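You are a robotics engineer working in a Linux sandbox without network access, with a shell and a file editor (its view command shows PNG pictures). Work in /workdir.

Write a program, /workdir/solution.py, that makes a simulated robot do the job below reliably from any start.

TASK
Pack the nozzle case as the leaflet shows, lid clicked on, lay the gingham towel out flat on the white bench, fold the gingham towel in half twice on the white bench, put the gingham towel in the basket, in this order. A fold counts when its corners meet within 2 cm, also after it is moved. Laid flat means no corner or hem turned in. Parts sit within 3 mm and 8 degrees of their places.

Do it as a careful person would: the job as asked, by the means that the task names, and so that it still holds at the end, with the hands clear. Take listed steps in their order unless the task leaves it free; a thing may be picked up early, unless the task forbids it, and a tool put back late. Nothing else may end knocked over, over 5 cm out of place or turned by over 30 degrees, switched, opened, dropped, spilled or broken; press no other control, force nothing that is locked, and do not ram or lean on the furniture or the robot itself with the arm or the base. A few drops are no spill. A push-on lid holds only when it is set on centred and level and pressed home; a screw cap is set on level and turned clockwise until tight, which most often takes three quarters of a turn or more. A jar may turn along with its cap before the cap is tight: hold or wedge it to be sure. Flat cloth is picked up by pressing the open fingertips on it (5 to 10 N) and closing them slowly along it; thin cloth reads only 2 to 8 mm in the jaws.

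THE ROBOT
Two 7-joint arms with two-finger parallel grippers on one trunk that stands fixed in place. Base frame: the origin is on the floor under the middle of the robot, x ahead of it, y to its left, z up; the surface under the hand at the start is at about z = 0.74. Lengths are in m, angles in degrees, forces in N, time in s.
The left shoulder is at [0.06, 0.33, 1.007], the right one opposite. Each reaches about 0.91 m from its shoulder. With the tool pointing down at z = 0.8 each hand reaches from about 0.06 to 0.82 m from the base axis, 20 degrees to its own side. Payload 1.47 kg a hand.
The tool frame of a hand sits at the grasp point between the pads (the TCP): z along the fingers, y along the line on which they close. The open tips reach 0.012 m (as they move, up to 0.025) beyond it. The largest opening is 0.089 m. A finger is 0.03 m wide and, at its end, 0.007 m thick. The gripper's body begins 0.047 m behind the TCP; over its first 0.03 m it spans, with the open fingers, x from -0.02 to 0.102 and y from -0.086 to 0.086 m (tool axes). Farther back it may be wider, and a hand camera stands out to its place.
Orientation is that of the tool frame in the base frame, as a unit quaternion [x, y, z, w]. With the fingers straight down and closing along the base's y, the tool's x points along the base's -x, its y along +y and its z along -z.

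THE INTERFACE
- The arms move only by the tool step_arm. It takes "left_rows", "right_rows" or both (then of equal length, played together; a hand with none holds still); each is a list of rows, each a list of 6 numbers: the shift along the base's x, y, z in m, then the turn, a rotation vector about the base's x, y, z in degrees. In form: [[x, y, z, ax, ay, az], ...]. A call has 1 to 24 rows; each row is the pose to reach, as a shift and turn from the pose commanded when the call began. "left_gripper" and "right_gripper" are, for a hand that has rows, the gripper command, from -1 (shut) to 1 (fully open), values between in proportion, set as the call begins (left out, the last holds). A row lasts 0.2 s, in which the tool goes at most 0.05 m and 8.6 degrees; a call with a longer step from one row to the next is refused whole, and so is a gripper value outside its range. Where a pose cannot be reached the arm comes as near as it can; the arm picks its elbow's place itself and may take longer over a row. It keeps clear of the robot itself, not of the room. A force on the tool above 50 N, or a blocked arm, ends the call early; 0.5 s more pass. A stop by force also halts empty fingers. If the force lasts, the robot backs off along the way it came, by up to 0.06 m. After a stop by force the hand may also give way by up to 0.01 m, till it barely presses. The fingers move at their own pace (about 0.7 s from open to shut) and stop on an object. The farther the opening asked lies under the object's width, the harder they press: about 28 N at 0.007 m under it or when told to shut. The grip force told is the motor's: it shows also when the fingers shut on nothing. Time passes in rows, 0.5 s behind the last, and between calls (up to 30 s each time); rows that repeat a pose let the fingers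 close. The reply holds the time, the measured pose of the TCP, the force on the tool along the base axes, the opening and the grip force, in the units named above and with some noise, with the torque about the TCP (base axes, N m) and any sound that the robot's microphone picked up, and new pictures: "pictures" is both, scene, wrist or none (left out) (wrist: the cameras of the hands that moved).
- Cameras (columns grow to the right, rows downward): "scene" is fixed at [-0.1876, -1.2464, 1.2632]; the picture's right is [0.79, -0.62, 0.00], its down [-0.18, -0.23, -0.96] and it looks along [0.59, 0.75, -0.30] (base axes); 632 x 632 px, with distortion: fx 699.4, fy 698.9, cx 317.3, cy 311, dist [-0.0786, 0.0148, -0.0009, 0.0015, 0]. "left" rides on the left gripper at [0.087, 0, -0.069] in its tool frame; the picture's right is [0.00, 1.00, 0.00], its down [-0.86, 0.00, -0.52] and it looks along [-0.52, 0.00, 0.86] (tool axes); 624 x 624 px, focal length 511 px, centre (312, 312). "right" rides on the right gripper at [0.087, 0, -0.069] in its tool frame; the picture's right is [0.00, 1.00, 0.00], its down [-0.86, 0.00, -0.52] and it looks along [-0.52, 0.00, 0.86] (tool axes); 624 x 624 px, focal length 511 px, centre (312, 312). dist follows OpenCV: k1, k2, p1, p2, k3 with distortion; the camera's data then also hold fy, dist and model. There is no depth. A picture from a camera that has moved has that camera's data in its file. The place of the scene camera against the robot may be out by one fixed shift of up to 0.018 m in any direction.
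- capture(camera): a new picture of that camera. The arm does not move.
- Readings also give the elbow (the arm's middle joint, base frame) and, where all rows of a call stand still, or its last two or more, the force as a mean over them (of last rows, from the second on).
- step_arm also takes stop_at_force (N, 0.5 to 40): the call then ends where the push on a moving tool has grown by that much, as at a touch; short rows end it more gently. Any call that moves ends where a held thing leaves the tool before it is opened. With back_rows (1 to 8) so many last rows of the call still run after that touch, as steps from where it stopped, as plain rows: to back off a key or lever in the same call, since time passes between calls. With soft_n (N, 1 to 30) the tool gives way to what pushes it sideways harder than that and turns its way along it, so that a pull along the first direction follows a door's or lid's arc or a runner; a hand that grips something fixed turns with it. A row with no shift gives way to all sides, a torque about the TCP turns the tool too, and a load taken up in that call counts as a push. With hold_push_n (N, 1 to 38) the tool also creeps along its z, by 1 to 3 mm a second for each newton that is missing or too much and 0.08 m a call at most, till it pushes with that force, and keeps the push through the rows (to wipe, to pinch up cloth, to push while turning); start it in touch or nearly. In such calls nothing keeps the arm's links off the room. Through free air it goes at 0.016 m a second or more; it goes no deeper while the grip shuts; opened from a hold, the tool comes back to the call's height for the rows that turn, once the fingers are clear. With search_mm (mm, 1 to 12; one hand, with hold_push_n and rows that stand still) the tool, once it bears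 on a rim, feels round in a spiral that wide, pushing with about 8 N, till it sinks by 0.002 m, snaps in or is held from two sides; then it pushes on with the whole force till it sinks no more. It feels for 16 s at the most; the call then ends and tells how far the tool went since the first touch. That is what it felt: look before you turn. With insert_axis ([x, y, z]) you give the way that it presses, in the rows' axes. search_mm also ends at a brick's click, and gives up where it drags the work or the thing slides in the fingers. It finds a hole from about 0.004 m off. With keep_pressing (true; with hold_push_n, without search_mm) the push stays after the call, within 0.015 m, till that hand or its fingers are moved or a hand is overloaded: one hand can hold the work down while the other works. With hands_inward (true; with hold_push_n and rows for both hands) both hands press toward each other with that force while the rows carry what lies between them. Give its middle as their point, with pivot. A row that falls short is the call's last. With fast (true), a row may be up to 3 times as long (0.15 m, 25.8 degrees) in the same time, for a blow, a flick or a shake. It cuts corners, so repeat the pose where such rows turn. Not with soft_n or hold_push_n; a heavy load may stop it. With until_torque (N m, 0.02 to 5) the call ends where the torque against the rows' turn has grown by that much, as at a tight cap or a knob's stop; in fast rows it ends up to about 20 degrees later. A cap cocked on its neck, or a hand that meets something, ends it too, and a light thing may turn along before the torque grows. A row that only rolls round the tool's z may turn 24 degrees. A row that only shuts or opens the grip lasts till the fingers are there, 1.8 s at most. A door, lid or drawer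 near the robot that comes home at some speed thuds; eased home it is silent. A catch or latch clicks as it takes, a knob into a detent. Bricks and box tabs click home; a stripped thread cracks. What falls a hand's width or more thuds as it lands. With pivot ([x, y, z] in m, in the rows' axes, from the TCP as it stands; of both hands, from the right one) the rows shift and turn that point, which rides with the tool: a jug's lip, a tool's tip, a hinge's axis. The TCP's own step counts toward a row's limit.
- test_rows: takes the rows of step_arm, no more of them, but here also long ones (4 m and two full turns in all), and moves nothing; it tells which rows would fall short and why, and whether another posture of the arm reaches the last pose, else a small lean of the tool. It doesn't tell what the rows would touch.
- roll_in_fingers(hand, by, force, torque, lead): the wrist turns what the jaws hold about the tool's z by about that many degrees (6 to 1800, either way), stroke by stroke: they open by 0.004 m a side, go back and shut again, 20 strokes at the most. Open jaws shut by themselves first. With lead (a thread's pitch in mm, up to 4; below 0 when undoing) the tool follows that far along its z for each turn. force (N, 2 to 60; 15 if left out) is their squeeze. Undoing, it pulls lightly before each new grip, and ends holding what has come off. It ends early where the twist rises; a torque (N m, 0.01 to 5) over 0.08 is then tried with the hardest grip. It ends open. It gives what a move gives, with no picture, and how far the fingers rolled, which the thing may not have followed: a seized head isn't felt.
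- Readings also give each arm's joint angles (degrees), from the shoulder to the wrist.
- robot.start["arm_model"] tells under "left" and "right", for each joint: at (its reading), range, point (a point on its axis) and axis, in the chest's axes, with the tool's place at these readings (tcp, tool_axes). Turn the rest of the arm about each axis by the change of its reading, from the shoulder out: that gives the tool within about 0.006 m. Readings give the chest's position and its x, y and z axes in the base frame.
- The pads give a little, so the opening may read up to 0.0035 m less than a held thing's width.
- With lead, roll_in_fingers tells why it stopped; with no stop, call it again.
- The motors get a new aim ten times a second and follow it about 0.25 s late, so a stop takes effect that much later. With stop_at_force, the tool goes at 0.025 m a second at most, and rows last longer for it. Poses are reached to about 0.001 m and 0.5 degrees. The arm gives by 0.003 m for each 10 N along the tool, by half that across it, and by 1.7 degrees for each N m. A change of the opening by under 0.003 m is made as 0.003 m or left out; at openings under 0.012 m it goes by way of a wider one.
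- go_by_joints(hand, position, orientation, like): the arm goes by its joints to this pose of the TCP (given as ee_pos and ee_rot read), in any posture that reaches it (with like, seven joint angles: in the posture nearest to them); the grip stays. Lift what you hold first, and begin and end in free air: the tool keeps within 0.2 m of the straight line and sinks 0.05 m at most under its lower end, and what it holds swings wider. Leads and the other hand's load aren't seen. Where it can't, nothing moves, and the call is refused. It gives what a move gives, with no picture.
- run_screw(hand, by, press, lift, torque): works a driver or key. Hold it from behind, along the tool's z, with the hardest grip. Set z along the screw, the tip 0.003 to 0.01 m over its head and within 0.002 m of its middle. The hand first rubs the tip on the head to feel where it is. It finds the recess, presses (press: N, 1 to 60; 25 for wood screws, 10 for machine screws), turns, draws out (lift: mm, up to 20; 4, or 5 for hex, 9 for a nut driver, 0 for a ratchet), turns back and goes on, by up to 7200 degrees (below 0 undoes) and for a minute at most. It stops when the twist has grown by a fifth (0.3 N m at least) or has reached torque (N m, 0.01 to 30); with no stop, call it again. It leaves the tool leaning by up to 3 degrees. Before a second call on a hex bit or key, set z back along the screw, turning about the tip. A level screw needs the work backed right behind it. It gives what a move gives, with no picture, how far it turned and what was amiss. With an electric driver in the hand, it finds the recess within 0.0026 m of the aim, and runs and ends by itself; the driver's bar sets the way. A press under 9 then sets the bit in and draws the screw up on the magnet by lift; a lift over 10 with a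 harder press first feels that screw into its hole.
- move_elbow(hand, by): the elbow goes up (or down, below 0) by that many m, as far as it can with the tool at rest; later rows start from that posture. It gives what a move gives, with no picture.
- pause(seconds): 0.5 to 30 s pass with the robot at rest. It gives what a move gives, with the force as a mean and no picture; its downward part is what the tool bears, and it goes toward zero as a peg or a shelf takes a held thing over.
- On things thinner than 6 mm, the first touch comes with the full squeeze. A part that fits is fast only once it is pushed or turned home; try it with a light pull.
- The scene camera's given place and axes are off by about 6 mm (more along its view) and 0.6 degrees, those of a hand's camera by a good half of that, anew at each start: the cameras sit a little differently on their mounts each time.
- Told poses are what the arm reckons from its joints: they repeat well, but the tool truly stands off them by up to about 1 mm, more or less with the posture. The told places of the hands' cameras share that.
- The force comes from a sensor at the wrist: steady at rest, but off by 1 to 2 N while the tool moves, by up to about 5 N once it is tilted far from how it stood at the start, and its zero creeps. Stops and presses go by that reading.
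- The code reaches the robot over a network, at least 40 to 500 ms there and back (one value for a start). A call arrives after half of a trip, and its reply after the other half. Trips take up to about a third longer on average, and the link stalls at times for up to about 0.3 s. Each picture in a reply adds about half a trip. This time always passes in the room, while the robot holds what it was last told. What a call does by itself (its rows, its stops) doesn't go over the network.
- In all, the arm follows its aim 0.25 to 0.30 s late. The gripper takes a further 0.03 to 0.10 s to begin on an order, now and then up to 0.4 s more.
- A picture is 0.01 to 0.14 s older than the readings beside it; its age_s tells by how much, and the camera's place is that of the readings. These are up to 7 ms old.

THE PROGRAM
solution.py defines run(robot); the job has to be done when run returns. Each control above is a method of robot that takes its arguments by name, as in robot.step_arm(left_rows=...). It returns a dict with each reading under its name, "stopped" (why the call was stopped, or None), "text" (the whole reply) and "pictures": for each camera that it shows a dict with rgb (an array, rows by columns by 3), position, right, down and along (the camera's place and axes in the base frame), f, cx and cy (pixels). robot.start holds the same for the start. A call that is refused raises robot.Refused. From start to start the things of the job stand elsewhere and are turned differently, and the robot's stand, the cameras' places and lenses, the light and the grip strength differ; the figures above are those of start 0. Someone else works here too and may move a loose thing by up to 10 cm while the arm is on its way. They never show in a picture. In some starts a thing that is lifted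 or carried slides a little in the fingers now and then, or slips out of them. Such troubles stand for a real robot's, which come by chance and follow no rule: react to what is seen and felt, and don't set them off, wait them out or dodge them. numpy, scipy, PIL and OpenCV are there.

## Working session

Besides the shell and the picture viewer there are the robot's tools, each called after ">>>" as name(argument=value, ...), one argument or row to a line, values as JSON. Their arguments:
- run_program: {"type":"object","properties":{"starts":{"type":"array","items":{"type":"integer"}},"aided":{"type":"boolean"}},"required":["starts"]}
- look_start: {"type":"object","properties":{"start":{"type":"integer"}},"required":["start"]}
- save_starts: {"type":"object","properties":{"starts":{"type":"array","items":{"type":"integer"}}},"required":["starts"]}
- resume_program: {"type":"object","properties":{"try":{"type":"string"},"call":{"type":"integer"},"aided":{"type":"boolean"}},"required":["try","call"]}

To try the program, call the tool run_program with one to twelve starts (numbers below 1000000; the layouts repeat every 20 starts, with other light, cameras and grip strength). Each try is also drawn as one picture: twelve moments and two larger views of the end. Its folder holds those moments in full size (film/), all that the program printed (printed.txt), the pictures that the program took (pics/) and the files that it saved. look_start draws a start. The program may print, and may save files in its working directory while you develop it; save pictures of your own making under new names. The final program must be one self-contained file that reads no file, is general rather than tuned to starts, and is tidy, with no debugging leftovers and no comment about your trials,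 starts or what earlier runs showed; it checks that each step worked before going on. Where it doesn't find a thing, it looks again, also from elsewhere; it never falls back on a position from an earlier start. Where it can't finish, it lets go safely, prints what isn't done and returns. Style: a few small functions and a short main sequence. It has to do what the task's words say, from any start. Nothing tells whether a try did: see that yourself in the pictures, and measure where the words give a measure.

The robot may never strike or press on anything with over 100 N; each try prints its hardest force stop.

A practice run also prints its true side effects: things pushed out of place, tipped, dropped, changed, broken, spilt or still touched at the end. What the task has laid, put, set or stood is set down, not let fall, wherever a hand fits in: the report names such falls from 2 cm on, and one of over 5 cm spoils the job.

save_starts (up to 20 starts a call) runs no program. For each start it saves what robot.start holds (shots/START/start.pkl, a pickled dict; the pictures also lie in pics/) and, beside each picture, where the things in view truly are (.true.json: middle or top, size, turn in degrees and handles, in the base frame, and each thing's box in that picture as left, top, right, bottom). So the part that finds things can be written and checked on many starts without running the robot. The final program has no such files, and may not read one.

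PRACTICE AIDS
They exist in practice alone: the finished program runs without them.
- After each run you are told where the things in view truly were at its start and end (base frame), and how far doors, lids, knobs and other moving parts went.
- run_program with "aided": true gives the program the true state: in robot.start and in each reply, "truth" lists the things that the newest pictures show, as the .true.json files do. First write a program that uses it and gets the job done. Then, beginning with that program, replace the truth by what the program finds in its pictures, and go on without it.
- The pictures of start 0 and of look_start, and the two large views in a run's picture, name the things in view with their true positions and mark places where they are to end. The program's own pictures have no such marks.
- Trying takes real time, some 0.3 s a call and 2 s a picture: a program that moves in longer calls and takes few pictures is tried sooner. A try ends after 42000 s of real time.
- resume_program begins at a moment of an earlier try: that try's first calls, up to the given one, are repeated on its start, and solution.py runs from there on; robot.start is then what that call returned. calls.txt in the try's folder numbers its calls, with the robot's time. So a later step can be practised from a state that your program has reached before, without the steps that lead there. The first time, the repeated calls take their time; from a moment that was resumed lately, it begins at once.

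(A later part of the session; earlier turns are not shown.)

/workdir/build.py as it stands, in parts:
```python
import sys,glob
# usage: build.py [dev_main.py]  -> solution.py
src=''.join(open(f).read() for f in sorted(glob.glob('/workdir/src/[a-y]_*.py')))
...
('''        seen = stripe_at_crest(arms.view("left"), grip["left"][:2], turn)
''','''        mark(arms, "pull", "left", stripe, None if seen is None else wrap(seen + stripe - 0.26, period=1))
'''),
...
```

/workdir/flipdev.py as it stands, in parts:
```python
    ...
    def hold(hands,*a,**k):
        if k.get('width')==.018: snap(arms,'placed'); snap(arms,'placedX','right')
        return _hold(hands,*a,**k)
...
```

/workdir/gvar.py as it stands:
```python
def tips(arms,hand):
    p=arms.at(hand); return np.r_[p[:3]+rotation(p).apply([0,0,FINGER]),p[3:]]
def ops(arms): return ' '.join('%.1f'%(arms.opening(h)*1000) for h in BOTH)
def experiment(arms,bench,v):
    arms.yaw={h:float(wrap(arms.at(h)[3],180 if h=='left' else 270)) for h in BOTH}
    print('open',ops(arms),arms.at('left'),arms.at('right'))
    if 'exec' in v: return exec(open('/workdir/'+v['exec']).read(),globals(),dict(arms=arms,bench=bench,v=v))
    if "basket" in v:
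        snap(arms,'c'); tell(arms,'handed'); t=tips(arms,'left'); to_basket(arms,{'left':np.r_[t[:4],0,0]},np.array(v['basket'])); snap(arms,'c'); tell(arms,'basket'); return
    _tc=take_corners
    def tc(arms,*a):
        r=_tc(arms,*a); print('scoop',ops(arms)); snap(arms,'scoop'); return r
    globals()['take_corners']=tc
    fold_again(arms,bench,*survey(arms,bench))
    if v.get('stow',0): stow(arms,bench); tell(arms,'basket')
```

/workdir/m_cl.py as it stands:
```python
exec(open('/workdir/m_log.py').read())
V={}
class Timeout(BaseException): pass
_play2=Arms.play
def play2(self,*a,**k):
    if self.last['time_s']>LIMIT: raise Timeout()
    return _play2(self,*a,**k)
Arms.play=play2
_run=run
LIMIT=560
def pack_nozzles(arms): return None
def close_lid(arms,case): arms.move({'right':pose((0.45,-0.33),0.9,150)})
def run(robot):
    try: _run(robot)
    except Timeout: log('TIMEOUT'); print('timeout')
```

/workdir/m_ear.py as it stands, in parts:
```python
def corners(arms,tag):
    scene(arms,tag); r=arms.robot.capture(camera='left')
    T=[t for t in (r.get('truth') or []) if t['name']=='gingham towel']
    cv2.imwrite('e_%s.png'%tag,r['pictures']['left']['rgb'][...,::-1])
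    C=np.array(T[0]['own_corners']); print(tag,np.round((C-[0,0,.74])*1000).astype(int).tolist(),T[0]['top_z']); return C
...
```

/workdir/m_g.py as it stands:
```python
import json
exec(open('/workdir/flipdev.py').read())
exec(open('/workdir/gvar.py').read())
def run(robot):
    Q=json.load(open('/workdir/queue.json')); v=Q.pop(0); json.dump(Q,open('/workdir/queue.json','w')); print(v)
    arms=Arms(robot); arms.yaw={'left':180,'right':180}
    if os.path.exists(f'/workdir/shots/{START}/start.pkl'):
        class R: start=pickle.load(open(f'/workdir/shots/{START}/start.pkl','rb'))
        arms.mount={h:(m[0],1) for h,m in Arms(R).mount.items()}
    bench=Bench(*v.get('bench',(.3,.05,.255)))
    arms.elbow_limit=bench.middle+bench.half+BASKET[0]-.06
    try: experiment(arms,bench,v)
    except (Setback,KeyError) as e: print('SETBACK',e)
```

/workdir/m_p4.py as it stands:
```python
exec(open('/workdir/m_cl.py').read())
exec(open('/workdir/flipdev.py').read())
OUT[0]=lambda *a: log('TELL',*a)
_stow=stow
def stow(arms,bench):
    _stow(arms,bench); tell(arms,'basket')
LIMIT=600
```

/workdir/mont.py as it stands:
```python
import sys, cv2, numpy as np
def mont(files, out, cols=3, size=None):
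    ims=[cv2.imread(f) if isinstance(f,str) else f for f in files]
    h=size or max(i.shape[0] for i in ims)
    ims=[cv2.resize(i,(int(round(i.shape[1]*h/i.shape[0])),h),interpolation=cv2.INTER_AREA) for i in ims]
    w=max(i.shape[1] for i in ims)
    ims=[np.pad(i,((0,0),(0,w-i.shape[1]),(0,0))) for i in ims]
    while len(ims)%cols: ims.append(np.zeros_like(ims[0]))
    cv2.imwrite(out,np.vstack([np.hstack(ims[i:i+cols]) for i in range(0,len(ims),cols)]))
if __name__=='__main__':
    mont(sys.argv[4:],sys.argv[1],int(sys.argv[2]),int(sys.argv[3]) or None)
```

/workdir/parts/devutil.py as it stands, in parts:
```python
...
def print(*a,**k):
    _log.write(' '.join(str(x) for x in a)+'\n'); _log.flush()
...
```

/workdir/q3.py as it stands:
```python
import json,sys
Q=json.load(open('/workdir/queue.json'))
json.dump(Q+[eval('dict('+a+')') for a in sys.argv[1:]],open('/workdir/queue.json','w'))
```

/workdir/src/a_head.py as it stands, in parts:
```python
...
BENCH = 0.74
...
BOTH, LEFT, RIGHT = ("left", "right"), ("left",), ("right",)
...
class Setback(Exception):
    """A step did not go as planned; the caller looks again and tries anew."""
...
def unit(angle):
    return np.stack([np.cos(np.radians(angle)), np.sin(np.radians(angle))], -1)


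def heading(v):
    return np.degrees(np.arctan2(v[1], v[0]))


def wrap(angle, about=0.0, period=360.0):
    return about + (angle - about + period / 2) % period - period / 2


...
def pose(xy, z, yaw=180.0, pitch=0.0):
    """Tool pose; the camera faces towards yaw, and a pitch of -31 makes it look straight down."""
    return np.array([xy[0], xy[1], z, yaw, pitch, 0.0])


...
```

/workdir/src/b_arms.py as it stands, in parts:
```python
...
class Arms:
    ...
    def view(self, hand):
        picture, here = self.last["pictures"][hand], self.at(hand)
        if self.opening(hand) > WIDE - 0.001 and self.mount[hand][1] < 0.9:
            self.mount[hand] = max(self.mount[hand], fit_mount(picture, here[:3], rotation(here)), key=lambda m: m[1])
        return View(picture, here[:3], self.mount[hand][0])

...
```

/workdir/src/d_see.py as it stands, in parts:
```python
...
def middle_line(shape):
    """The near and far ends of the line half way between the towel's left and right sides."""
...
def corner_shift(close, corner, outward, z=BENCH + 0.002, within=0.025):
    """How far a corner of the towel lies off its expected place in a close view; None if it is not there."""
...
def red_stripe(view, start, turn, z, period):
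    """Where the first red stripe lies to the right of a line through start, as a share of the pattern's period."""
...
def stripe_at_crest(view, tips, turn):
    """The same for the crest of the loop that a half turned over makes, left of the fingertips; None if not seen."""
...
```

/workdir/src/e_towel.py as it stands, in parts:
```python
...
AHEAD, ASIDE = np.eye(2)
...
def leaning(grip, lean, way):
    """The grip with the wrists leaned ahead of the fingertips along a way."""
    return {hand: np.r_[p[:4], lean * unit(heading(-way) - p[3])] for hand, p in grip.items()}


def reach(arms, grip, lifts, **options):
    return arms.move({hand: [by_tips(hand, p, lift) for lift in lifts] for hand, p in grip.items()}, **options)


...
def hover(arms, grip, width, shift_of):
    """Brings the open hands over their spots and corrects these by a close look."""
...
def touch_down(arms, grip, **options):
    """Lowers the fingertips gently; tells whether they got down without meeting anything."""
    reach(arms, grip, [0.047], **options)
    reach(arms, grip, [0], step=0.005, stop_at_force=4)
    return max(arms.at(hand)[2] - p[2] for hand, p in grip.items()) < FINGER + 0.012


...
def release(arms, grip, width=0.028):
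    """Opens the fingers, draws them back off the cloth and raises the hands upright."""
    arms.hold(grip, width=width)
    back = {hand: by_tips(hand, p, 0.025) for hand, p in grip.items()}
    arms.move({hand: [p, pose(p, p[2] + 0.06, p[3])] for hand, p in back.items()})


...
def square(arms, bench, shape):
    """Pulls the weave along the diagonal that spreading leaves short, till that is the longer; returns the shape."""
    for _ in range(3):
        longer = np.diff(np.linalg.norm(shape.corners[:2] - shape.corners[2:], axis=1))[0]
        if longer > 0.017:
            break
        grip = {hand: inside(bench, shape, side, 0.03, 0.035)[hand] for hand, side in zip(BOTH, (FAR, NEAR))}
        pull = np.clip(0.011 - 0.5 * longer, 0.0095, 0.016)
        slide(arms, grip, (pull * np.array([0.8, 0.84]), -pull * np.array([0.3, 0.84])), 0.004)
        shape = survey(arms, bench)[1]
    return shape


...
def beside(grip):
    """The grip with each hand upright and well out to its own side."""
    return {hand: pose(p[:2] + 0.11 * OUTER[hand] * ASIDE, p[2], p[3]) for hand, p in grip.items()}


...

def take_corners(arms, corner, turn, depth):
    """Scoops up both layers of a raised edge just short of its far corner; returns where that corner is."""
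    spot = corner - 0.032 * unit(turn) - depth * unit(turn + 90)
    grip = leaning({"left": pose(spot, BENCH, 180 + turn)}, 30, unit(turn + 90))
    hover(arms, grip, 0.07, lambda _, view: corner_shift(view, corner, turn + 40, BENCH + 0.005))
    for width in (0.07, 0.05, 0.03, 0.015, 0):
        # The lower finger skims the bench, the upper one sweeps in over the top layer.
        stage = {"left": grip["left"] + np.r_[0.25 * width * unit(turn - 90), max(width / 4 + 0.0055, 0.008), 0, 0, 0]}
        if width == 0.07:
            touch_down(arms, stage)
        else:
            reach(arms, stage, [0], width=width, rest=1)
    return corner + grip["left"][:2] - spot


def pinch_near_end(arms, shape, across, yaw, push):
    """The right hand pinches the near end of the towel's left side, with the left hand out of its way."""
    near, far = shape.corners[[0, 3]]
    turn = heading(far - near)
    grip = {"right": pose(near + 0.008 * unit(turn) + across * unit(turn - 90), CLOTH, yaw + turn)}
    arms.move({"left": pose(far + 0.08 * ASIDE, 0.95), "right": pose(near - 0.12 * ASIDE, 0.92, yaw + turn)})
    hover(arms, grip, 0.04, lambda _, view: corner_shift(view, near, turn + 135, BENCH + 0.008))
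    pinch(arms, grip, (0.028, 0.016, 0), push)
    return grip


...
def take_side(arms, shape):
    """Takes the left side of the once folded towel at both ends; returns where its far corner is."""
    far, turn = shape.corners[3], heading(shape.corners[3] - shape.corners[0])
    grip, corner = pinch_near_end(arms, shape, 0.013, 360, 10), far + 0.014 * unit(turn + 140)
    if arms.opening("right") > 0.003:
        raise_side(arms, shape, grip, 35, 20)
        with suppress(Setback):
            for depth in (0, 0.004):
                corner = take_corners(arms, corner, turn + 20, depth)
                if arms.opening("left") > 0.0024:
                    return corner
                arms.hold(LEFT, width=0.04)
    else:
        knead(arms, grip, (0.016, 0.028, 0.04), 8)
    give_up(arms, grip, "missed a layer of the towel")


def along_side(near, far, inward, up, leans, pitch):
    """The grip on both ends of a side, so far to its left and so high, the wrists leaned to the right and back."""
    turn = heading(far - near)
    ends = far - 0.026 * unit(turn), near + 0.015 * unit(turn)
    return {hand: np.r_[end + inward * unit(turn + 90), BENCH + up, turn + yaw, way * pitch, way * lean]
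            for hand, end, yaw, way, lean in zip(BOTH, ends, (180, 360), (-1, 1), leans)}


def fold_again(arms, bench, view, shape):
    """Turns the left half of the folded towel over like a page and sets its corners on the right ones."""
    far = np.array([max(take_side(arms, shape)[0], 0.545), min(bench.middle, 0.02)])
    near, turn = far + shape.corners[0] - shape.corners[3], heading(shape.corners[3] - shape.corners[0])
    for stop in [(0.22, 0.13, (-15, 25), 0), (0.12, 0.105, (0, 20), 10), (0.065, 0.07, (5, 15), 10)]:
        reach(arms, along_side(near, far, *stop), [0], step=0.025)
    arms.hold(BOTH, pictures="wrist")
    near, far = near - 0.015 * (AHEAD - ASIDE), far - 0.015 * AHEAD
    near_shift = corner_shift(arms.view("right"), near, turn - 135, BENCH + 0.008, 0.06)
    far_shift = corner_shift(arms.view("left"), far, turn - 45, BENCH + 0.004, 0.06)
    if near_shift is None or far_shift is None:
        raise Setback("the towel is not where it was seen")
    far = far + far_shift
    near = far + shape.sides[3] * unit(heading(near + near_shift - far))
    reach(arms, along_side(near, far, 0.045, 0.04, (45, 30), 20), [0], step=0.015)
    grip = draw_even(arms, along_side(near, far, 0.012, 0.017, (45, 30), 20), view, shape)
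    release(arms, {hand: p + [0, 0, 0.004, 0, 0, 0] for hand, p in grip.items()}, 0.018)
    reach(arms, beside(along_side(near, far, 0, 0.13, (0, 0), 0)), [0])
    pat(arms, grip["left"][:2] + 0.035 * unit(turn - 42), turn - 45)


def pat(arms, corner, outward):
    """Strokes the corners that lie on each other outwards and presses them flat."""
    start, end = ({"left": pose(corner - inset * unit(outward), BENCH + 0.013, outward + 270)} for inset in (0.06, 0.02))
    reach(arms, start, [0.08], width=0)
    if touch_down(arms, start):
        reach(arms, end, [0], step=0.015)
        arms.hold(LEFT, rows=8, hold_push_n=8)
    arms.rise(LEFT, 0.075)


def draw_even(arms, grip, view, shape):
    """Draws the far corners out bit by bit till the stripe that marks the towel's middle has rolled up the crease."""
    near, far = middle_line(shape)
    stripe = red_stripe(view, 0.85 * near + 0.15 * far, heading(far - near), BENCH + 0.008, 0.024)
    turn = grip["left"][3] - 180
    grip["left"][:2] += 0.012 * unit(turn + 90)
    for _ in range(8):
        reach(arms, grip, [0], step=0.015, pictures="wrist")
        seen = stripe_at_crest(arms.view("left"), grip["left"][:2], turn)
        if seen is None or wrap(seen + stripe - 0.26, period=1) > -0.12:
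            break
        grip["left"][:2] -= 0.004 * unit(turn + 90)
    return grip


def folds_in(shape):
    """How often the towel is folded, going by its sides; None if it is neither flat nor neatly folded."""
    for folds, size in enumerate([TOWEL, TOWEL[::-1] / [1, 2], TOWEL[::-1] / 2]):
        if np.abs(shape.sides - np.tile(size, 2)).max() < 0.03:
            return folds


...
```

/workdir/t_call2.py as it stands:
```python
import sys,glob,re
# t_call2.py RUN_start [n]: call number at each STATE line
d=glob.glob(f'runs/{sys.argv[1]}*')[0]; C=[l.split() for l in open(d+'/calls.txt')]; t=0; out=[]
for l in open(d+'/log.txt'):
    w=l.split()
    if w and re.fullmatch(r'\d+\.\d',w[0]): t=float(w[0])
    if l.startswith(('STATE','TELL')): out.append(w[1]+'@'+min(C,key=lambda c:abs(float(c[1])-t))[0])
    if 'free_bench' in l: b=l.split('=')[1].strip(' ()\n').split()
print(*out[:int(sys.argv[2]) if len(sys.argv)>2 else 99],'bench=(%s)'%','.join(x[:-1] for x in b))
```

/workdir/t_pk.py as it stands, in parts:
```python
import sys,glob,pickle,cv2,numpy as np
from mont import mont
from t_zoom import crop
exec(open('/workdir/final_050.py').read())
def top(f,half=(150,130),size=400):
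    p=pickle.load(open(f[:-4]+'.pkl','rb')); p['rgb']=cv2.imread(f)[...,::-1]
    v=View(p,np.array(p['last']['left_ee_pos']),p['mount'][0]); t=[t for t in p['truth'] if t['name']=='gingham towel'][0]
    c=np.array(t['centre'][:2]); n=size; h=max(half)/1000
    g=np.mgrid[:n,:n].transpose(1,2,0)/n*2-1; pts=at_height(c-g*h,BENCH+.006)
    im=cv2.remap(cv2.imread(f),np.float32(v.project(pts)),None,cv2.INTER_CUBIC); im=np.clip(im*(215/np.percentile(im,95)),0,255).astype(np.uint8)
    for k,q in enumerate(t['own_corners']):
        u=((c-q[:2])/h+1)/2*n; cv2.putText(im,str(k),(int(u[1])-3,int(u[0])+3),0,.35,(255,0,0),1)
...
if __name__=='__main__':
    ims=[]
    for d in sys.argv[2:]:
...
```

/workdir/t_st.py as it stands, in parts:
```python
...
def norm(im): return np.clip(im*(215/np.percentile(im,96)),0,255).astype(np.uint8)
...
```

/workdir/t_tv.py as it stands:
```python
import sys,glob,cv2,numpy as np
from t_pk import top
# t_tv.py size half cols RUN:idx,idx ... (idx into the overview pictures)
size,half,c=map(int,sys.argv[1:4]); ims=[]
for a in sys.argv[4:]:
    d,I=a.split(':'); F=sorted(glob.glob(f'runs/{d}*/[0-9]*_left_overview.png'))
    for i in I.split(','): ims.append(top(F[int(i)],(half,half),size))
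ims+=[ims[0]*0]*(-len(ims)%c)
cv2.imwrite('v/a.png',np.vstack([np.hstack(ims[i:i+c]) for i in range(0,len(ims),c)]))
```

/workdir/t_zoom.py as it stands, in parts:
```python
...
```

View /workdir/v/a.png

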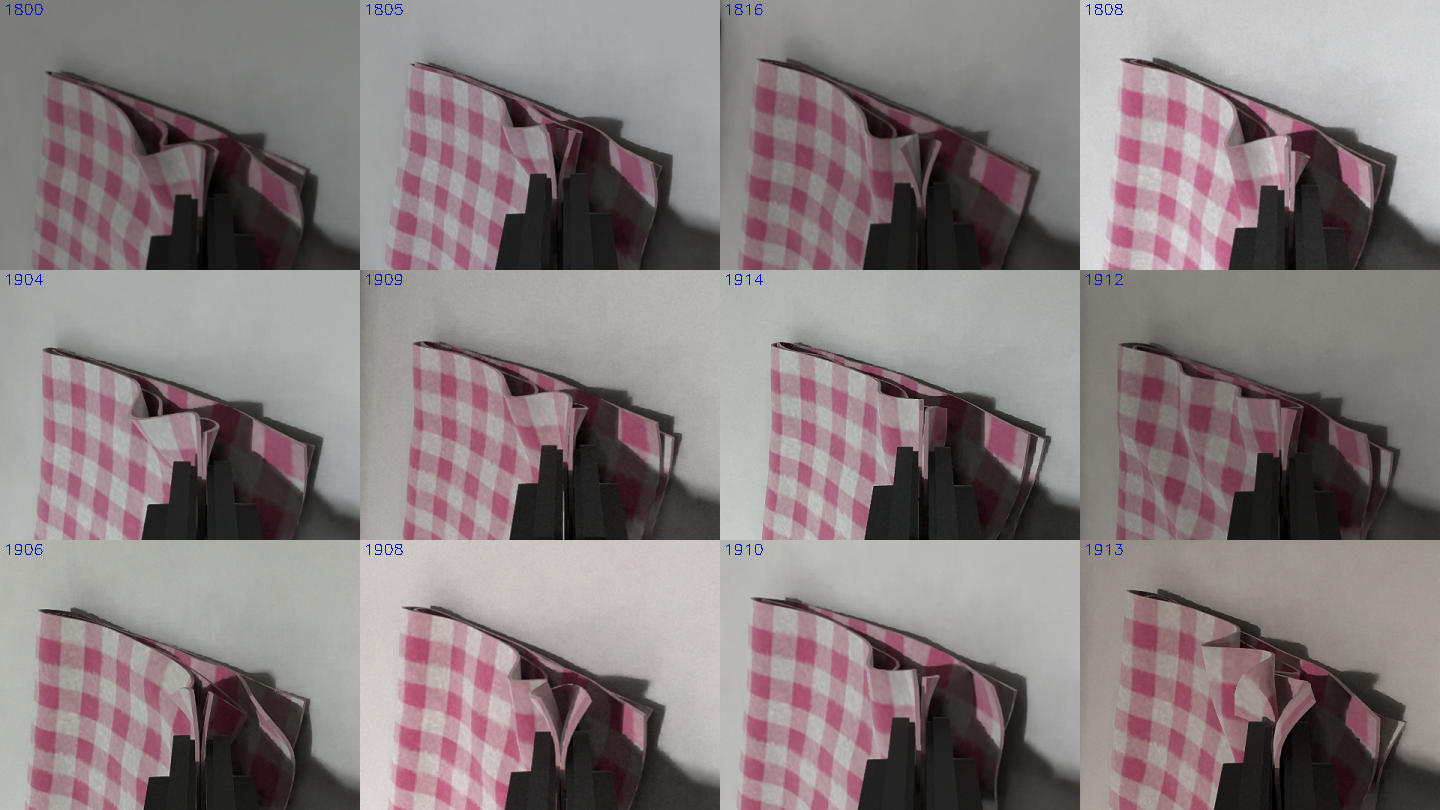

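```bash
cd /workdir && python3 - <<'E'
import glob,cv2,numpy as np,pickle
exec(''.join(open(f).read() for f in sorted(glob.glob('src/[a-y]_*.py'))))
from t_pk import top
import inspect; print(inspect.getsource(top))
for d in ['112_start1800','134_start1908']: print(sorted(x.split('/')[-1] for x in glob.glob(f'runs/{d}/[0-9]*_left_*.png'))[-6:])
E
grep -h "^TELL seen" runs/112_*/log.txt runs/134_*/log.txt runs/097_*/log.txt | cut -c10-; grep -c . runs/134_start1914/log.txt; grep "STATE\|MISS\|SETBACK\|STOP" runs/134_start1914/log.txt runs/134_start1912/log.txt -h | grep -v "changed by" | cut -c1-200
```

```text
def top(f,half=(150,130),size=400):
    p=pickle.load(open(f[:-4]+'.pkl','rb')); p['rgb']=cv2.imread(f)[...,::-1]
    v=View(p,np.array(p['last']['left_ee_pos']),p['mount'][0]); t=[t for t in p['truth'] if t['name']=='gingham towel'][0]
    c=np.array(t['centre'][:2]); n=size; h=max(half)/1000
    g=np.mgrid[:n,:n].transpose(1,2,0)/n*2-1; pts=at_height(c-g*h,BENCH+.006)
    im=cv2.remap(cv2.imread(f),np.float32(v.project(pts)),None,cv2.INTER_CUBIC); im=np.clip(im*(215/np.percentile(im,95)),0,255).astype(np.uint8)
    for k,q in enumerate(t['own_corners']):
        u=((c-q[:2])/h+1)/2*n; cv2.putText(im,str(k),(int(u[1])-3,int(u[0])+3),0,.35,(255,0,0),1)
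    cv2.putText(im,f.split('/')[1][-4:]+' '+f.split('/')[-1][:3],(4,size-8),0,0.6,(255,0,0),2); return im

['010_left_overview.png', '014_left_overview.png', '024_left_overview.png', '025_left_look_around.png', '026_left_overview.png', '034_left_look_around.png']
['013_left_overview.png', '017_left_overview.png', '028_left_overview.png', '029_left_look_around.png', '030_left_overview.png', '040_left_look_around.png']
 (-4,-0|) (9,-8|0,-1) (-4,11|) (-4,-3|-2,-1)
 (-6,1|) (13,-8|1,-2) (-2,13|) (4,1|1,-1)
 (-7,0|) (6,-6|1,-4) (4,15|) (3,3|-0,0)
 (-4,-2|) (11,-6|0,0) (-3,15|) (0,1|-0,0)
 (-0,-1|) (5,-5|3,-1) (-1,7|) (-1,-2|-1,-1)
 (-4,3|) (5,-1|0,-1) (2,9|) (1,1|3,0)
 (-6,-5|) (13,-14|3,-4) (3,13|) (6,4|-0,-0)
 (-9,-2|) (2,-8|3,-5) (7,12|) (3,5|-1,-2)
 (-9,-4|) (8,-6|1,-1) (-5,13|) (-6,-2|-0,1)
 (-2,-1|) (-3,3|0,3) (6,5|) (3,1|-1,-1)
 (-4,-3|) (7,-8|4,-3) (10,10|) (7,4|-1,-0)
 (-5,-1|) (11,-9|-0,-1) (0,19|) (0,6|-2,1)
 (-6,0|) (8,-7|0,-2) (7,7|) (6,13|4,4)
 (-7,-1|) (4,-2|1,-1) (5,16|) (3,2|-2,-3)
 (-4,2|) (6,0|-0,-2) (10,7|) (5,2|-0,1)
 (-6,-1|) (5,-5|3,-4) (12,7|) (5,5|-3,-2)
 (-4,-2|) (8,-6|-0,-2) (5,15|) (3,4|-1,-1)
 (-7,-3|) (3,0|1,3) (5,5|) (4,3|1,2)
 (-7,-1|) (-0,-7|3,-3) (20,14|) (13,14|-0,2)
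 (-1,1|) (3,-4|1,-1) (15,10|) (4,3|-0,3)
 (-5,-3|) (7,-5|1,-1) (1,18|) (-3,1|4,1)
 (-6,-3|) (8,-7|-1,-1) (-1,8|) (1,-1|-0,0)
 (-4,1|) (1,-8|1,-4) (6,10|) (3,7|0,1)
 (-2,-3|) (5,-6|3,-3) (-1,7|) (-5,-7|-2,-5)
 (-3,1|) (3,4|-1,1) (-4,1|) (-5,-6|-2,-1)
 (-5,1|) (2,2|0,3) (-9,9|) (-11,-10|-2,-1)
 (-1,-1|) (9,-7|-1,-2) (0,11|) (-4,3|2,2)
 (-1,4|) (11,-7|1,-3) (0,12|) (4,-1|-1,-2)
 (-3,0|) (13,-3|-0,-1) (-9,16|) (-7,-4|-1,1)
 (2,-2|)
 (0,-5|)
 (1,-5|) (2,-1|3,-1) (-28,15|) (-23,-5|-2,-1)
 (-4,-1|) (9,-8|1,-4) (-3,13|) (-5,-2|-2,-1)
 (-3,0|) (4,1|-0,-1) (0,-1|5,-6)
 (-6,-3|) (11,-7|3,-4) (2,-3|5,-7) (-14,17|) (-10,-8|-6,-10)
 (-6,-2|) (4,-5|3,-5) (7,10|) (6,4|-1,-1)
334
STATE start [280, 160, 315, 31] [14, 11, 7, 16] 0.211
STATE spreadf1 [464, 289, 402, 314] [3, 9, 14, 6] 0.896
STATE wiped [464, 289, 401, 316] [3, 9, 14, 5] 0.897
STATE spreadn1 [476, 291, 472, 310] [5, 12, 6, 3] 0.995
STATE wiped [473, 307, 477, 317] [2, 6, 5, 2] 1.006
STATE wiped [463, 308, 475, 316] [2, 12, 5, 1] 1.004
STATE squared [438, 283, 387, 306] [2, 11, 7, 18] 0.779
STATE flat [441, 283, 379, 309] [2, 14, 8, 18] 0.784
STATE flat [444, 283, 381, 309] [2, 11, 8, 18] 0.785
STATE spreadn1 [477, 291, 472, 311] [5, 11, 4, 3] 0.994
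STATE wiped [474, 306, 476, 320] [2, 5, 5, 1] 1.004
STATE wiped [473, 307, 471, 316] [3, 6, 5, 2] 1.002
STATE squared [472, 306, 473, 317] [3, 4, 5, 2] 0.986
STATE flat [468, 305, 469, 312] [3, 5, 5, 6] 0.982
STATE fold1 [311, 231, 317, 237] [2, 5, 6, 3] 0.507
STATE fold2 [149, 234, 156, 239] [4, 7, 4, 5] 0.256
STATE fold2 [149, 234, 157, 238] [4, 7, 5, 4] 0.256
STATE start [280, 158, 315, 32] [13, 12, 7, 16] 0.213
STATE spreadf1 [452, 253, 409, 314] [5, 22, 10, 5] 0.867
STATE tease1 [447, 238, 410, 314] [5, 22, 9, 5] 0.847
STATE tease1 [447, 242, 415, 313] [4, 22, 10, 4] 0.867
STATE tease1 [468, 253, 447, 313] [3, 10, 6, 4] 0.889
STATE wiped [465, 251, 448, 313] [3, 11, 7, 4] 0.888
    224.3 l[0.4044, 0.2316, 0.7713]y90 F[0.3, 0.6, 0.0] o2.9 e[0.13, 0.31, 1.3] r[0.4031, -0.2234, 0.772]y270 F[0.3, 0.6, 0.3] o0.0 e[0.13, -0.32, 1.3]   STOP stopped in row 14 (right hand): the held 
MISS lay stopped in row 14 (right hand): the held thing left the tool; the commanded pose is now the measured one
MISS spread stopped in row 14 (right hand): the held thing left the tool; the commanded pose is now the measured one
STATE spreadn1missmiss [473, 309, 471, 313] [4, 1, 6, 3] 1.001
STATE spreadn1 [472, 307, 472, 312] [5, 1, 7, 3] 1.001
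STATE wiped [475, 308, 478, 318] [3, 1, 6, 2] 1.012
STATE wiped [473, 308, 477, 318] [3, 3, 5, 2] 1.011
STATE squared [474, 309, 476, 319] [2, 1, 7, 1] 0.997
STATE flat [472, 309, 472, 311] [3, 1, 6, 7] 0.996
STATE fold1 [310, 237, 315, 237] [3, 6, 5, 4] 0.512
STATE fold2 [150, 238, 159, 241] [3, 8, 4, 3] 0.260
STATE fold2 [149, 240, 158, 242] [3, 9, 4, 3] 0.261
```

```bash
cd /workdir && python3 t_tv.py 290 150 5 112_start1800:-1 112_start1805:-1 112_start1808:-1 097_start1718:-1 134_start1904:-1 134_start1906:-1 134_start1908:-1 134_start1910:-1 134_start1911:-1 134_start1913:-1; cp v/a.png v/b.png; ls runs/134_start1914/*overview.png | wc -l;  python3 t_tv.py 330 280 4 134_start1914:7,8,9,10; python3 -c "
import cv2,numpy as np
a=cv2.imread('v/a.png');b=cv2.imread('v/b.png');cv2.imwrite('v/a.png',np.vstack([b,cv2.resize(a,(b.shape[1],int(a.shape[0]*b.shape[1]/a.shape[1])))]))"
```

```text
19
```

View /workdir/v/a.png

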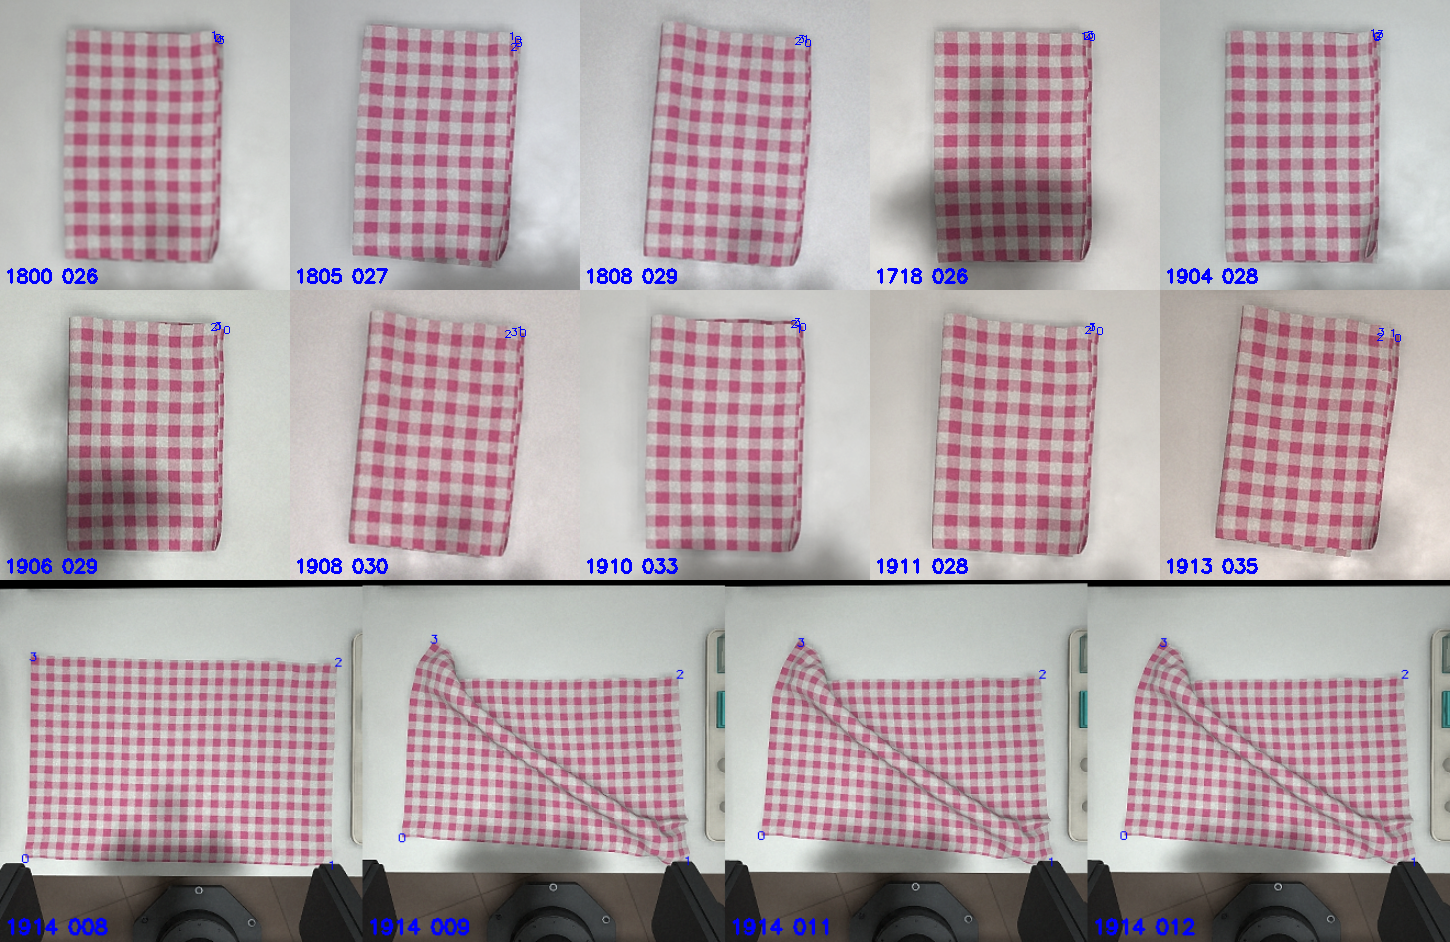

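```bash
cd /workdir && cp -r src src_bak_134 && python3 - <<'E'
f='src/e_towel.py'; s=open(f).read()
def rep(a,b):
    global s
    assert s.count(a)==1,(a,s.count(a)); s=s.replace(a,b)
def between(a,b,new):
    global s
    i=s.index(a); j=s.index(b,i); s=s[:i]+new+s[j:]
rep('0.0095, 0.016)','0.0095, 0.013)')
between('def take_corners','def pinch_near_end','''def take_corners(arms, corner, turn, sweep):
    """Scoops up both layers of a raised edge just short of its far corner; returns where that corner is.

    The lower finger skims the bench; with a sweep the upper one comes in from further out, for layers that gape.
    """
    spot = corner - 0.032 * unit(turn)
    grip = leaning({"left": pose(spot, BENCH, 180 + turn)}, 30, unit(turn + 90))
    widths = (0.07, 0.05, 0.03, 0.015, 0)[not sweep:]
    hover(arms, grip, widths[0], lambda _, view: corner_shift(view, corner, turn + 25 + 60 * sweep, BENCH + 0.005))
    for width in widths:
        stage = {"left": grip["left"] + np.r_[sweep * width * unit(turn - 90), max(width / 4 + 0.0055, 0.008), 0, 0, 0]}
        if width == widths[0]:
            touch_down(arms, stage)
        else:
            reach(arms, stage, [0], width=width, rest=1)
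    return corner + grip["left"][:2] - spot


''')
rep('''for depth in (0, 0.004):
                corner = take_corners(arms, corner, turn + 20, depth)''','''for sweep in (0, 0.25, 0.25):
                corner = take_corners(arms, corner, turn + 20, sweep)''')
between('def along_side','def pat(','''def along_side(near, far, inward, up, leans, pitch):
    """The grip on both ends of a side, so far to its left and so high, the wrists leaned to the right and back."""
    turn = heading(far - near)
    ends = np.array([far - 0.026 * unit(turn), near + 0.015 * unit(turn)]) + np.outer(inward, unit(turn + 90))
    return {hand: np.r_[end, BENCH + up, turn + yaw, way * pitch, way * lean]
            for hand, end, yaw, way, lean in zip(BOTH, ends, (180, 360), (-1, 1), leans)}


def turn_over(arms, near, far, spare):
    """Draws the towel's right side to near and far, and brings the held side over onto it; returns the grip.

    The left hand stays short by spare, and by as much again as a deep grip has drawn the towel too far.
    """
    turn = heading(far - near)
    for stop in [(0.22, 0.13, (-15, 25), 0), (0.13 + spare, 0.105, (0, 20), 10), (0.077 + spare, 0.07, (5, 15), 10)]:
        reach(arms, along_side(near, far, *stop), [0], step=0.025)
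    arms.hold(BOTH, pictures="wrist")
    near, far = near - 0.015 * (AHEAD - ASIDE), far - 0.015 * AHEAD
    near_shift = corner_shift(arms.view("right"), near, turn - 135, BENCH + 0.008, 0.06)
    far_shift = corner_shift(arms.view("left"), far, turn - 45, BENCH + 0.004, 0.06)
    if near_shift is None or far_shift is None:
        raise Setback("the towel is not where it was seen")
    far, spare = far + far_shift, spare + np.clip(far_shift[1] + 0.001, -0.004, 0.01)
    near = far + np.linalg.norm(far - far_shift - near) * unit(heading(near + near_shift - far))
    reach(arms, along_side(near, far, (0.045 + spare, 0.045), 0.04, (45, 30), 20), [0], step=0.015)
    return along_side(near, far, (0.024 + 0.7 * spare, 0.012), 0.017, (45, 30), 20)


def draw_even(arms, grip, stripe):
    """Draws the far corners out till the stripe at the towel's middle rolls up the crease; tells if it is not past."""
    turn = grip["left"][3] - 180
    for _ in range(5):
        reach(arms, grip, [0], step=0.015, pictures="wrist")
        seen = stripe_at_crest(arms.view("left"), grip["left"][:2], turn)
        ahead = 0 if seen is None else wrap(seen + stripe - 0.26, 0.15, 1)
        if ahead > -0.15:
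            break
        grip["left"][:2] -= 0.004 * unit(turn + 90)
    return ahead < 0.24


def fold_again(arms, bench, view, shape):
    """Turns the left half of the folded towel over like a page and sets its corners on the right ones."""
    near, far = middle_line(shape)
    stripe = red_stripe(view, 0.85 * near + 0.15 * far, heading(far - near), BENCH + 0.008, 0.024)
    far = np.array([max(take_side(arms, shape)[0], 0.545), min(bench.middle, 0.02)])
    for spare in (0, 0.009, 0.018):
        grip = turn_over(arms, far + shape.corners[0] - shape.corners[3], far, spare)
        if draw_even(arms, grip, stripe):
            break
    release(arms, {hand: p + [0, 0, 0.004, 0, 0, 0] for hand, p in grip.items()}, 0.018)
    reach(arms, beside(grip), [0.13])
    turn = grip["left"][3] - 180
    pat(arms, grip["left"][:2] + 0.035 * unit(turn - 42), turn - 45)


''')
between('def draw_even(arms, grip, view, shape)','def folds_in','')
open(f,'w').write(s)
s=open('build.py').read(); rep("None if seen is None else wrap(seen + stripe - 0.26, period=1)","None if seen is None else wrap(seen + stripe - 0.26, .15, 1)"); open('build.py','w').write(s)
s=open('gvar.py').read()
rep("r=_tc(arms,*a);","r=_tc(arms,*a[:2],v.get('sweep',a[2]));")
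s=s.replace("    fold_again(arms,bench,*survey","    _to=turn_over\n    globals()['turn_over']=lambda a,n,f,sp:_to(a,n,f,sp+v.get('spare',0))\n    fold_again(arms,bench,*survey")
open('gvar.py','w').write(s)
E
python3 build.py m_g.py; python3 t_call2.py 134_start1908; python3 t_call2.py 134_start1913; git diff --no-index --stat src_bak_134 src | tail -1
```

```text
1344 lines
start@17 spreadf1@38 spreadf1@48 spreadf1@59 wiped@71 spreadn1@94 wiped@109 wiped@119 squared@128 square@128 flat@141 fold1@165 once@165 shut@188 unpatted@205 seen@213 pull@213 laid@213 fold2@219 fold2@228 crease@248 crease@255 basket@273 basket@273 bench=(0.248,0.084,0.267)
start@19 spreadf1@44 wiped@56 spreadn1@84 wiped@103 squared@115 square@115 flat@132 fold1@162 once@162 shut@190 unpatted@228 seen@236 pull@236 laid@236 fold2@244 fold2@255 crease@281 basket@302 basket@302 bench=(0.213,-0.014,0.261)bash: git: command not found
```

```bash
cd /workdir && echo '[]' > queue.json && python3 q3.py "bench=(0.248,0.084,0.267),sweep=.25,spare=-.009,stow=1"
```

```text
(no output)
```

>>> resume_program(
  try="134_start1908",
  call=165,
  aided=true,
)

```text
start 1908: the program ran to its end; ended at 468 s after 109 calls; force stops 0; side effects: none; picture: runs/135_start1908/film.png
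truly, at the start (base frame, m): nozzle case middle [0.501, -0.28, 0.76], turned -90.0 degrees; large piping nozzle middle [0.416, -0.216, 0.764], turned -90.0 degrees; large piping nozzle middle [0.351, -0.259, 0.764], turned -90.0 degrees; large piping nozzle middle [0.416, -0.302, 0.764], turned -90.0 degrees; large piping nozzle middle [0.351, -0.345, 0.764], turned -90.0 degrees; small piping nozzle middle [0.351, -0.216, 0.759], turned -90.0 degrees; small piping nozzle middle [0.416, -0.259, 0.759], turned -90.0 degrees; small piping nozzle middle [0.351, -0.302, 0.759], turned -90.0 degrees; small piping nozzle middle [0.416, -0.345, 0.759], turned -90.0 degrees; nozzle case lid middle [0.586, -0.28, 0.769], turned -90.0 degrees; gingham towel middle [0.454, 0.073, 0.762], its own corners [[0.441, 0.097, 0.741], [0.523, -0.05, 0.745], [0.374, -0.032, 0.741], [0.417, 0.243, 0.761]], 21% lying open; white bench top [0.596, 0.095, 0.74], turned -90.0 degrees; draining tray middle [0.461, -0.28, 0.744], turned -90.0 degrees
truly, at the end (base frame, m): nozzle case middle [0.501, -0.28, 0.76], turned -90.0 degrees; large piping nozzle middle [0.416, -0.216, 0.764], turned -90.0 degrees; large piping nozzle middle [0.351, -0.259, 0.764], turned -90.0 degrees; large piping nozzle middle [0.416, -0.302, 0.764], turned -90.0 degrees; large piping nozzle middle [0.351, -0.345, 0.764], turned -90.0 degrees; small piping nozzle middle [0.351, -0.216, 0.759], turned -90.0 degrees; small piping nozzle middle [0.416, -0.259, 0.759], turned -90.0 degrees; small piping nozzle middle [0.351, -0.302, 0.759], turned -90.0 degrees; small piping nozzle middle [0.416, -0.345, 0.759], turned -90.0 degrees; nozzle case lid middle [0.586, -0.28, 0.769], turned -90.0 degrees; gingham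 towel middle [0.413, 0.493, 0.749], its own corners [[0.522, 0.413, 0.751], [0.524, 0.418, 0.754], [0.523, 0.42, 0.746], [0.52, 0.413, 0.749]], 25% lying open; white bench top [0.596, 0.095, 0.74], turned -90.0 degrees; basket top [0.427, 0.479, 0.745], turned -92.0 degrees; draining tray middle [0.461, -0.28, 0.744], turned -90.0 degrees; basket middle [0.427, 0.479, 0.762], turned -92.0 degrees; nozzle leaflet middle [0.785, 0.098, 0.873], turned -98.0 degrees
{'bench': [0.248, 0.084, 0.267], 'sweep': 0.25, 'spare': -0.009, 'stow': 1}
open 88.7 88.7 [  0.448    0.2354   0.9489 180.2293   0.1144  -0.1148] [  0.4003  -0.3763   0.9201 179.7708   0.0002  -0.1146]
once 321/321 y 154 160 -153 -161 x 6 0 -2 -4 z 3 3 1 12 t13 o 88.7 88.7
scoop 2.8 5.9
shut 0,1,13 -5,6,10 o 2.8 5.9
unpatted 7/10 y -2 4 2 -4 x 0 1 -2 0 z 9 10 1 8 t22 o 17.7 18.0
seen (-10,-1|) (8,-1|3,-1) (-1,9|) (2,-1|1,-0) (-2,10|) (1,-2|1,-0)
pull s0.30 0.56@41/18 0.18@45/19
laid 7/10 y -2 4 2 -4 x 0 1 -2 0 z 9 10 1 7 t22 o 0.0 18.0
crease 6/9 y -2 1 3 -3 x 0 3 -1 -1 z 7 9 1 6 t117 o 3.7 5.3
basket 8/9 y -3 2 4 -3 x 0 2 1 -2 z 11 14 6 9 t34 o 88.3 27.9
```

```bash
cd /workdir && sed -i 's/^LIMIT=600/LIMIT=680/' m_p4.py; python3 build.py m_p4.py
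```

```text
1338 lines
```

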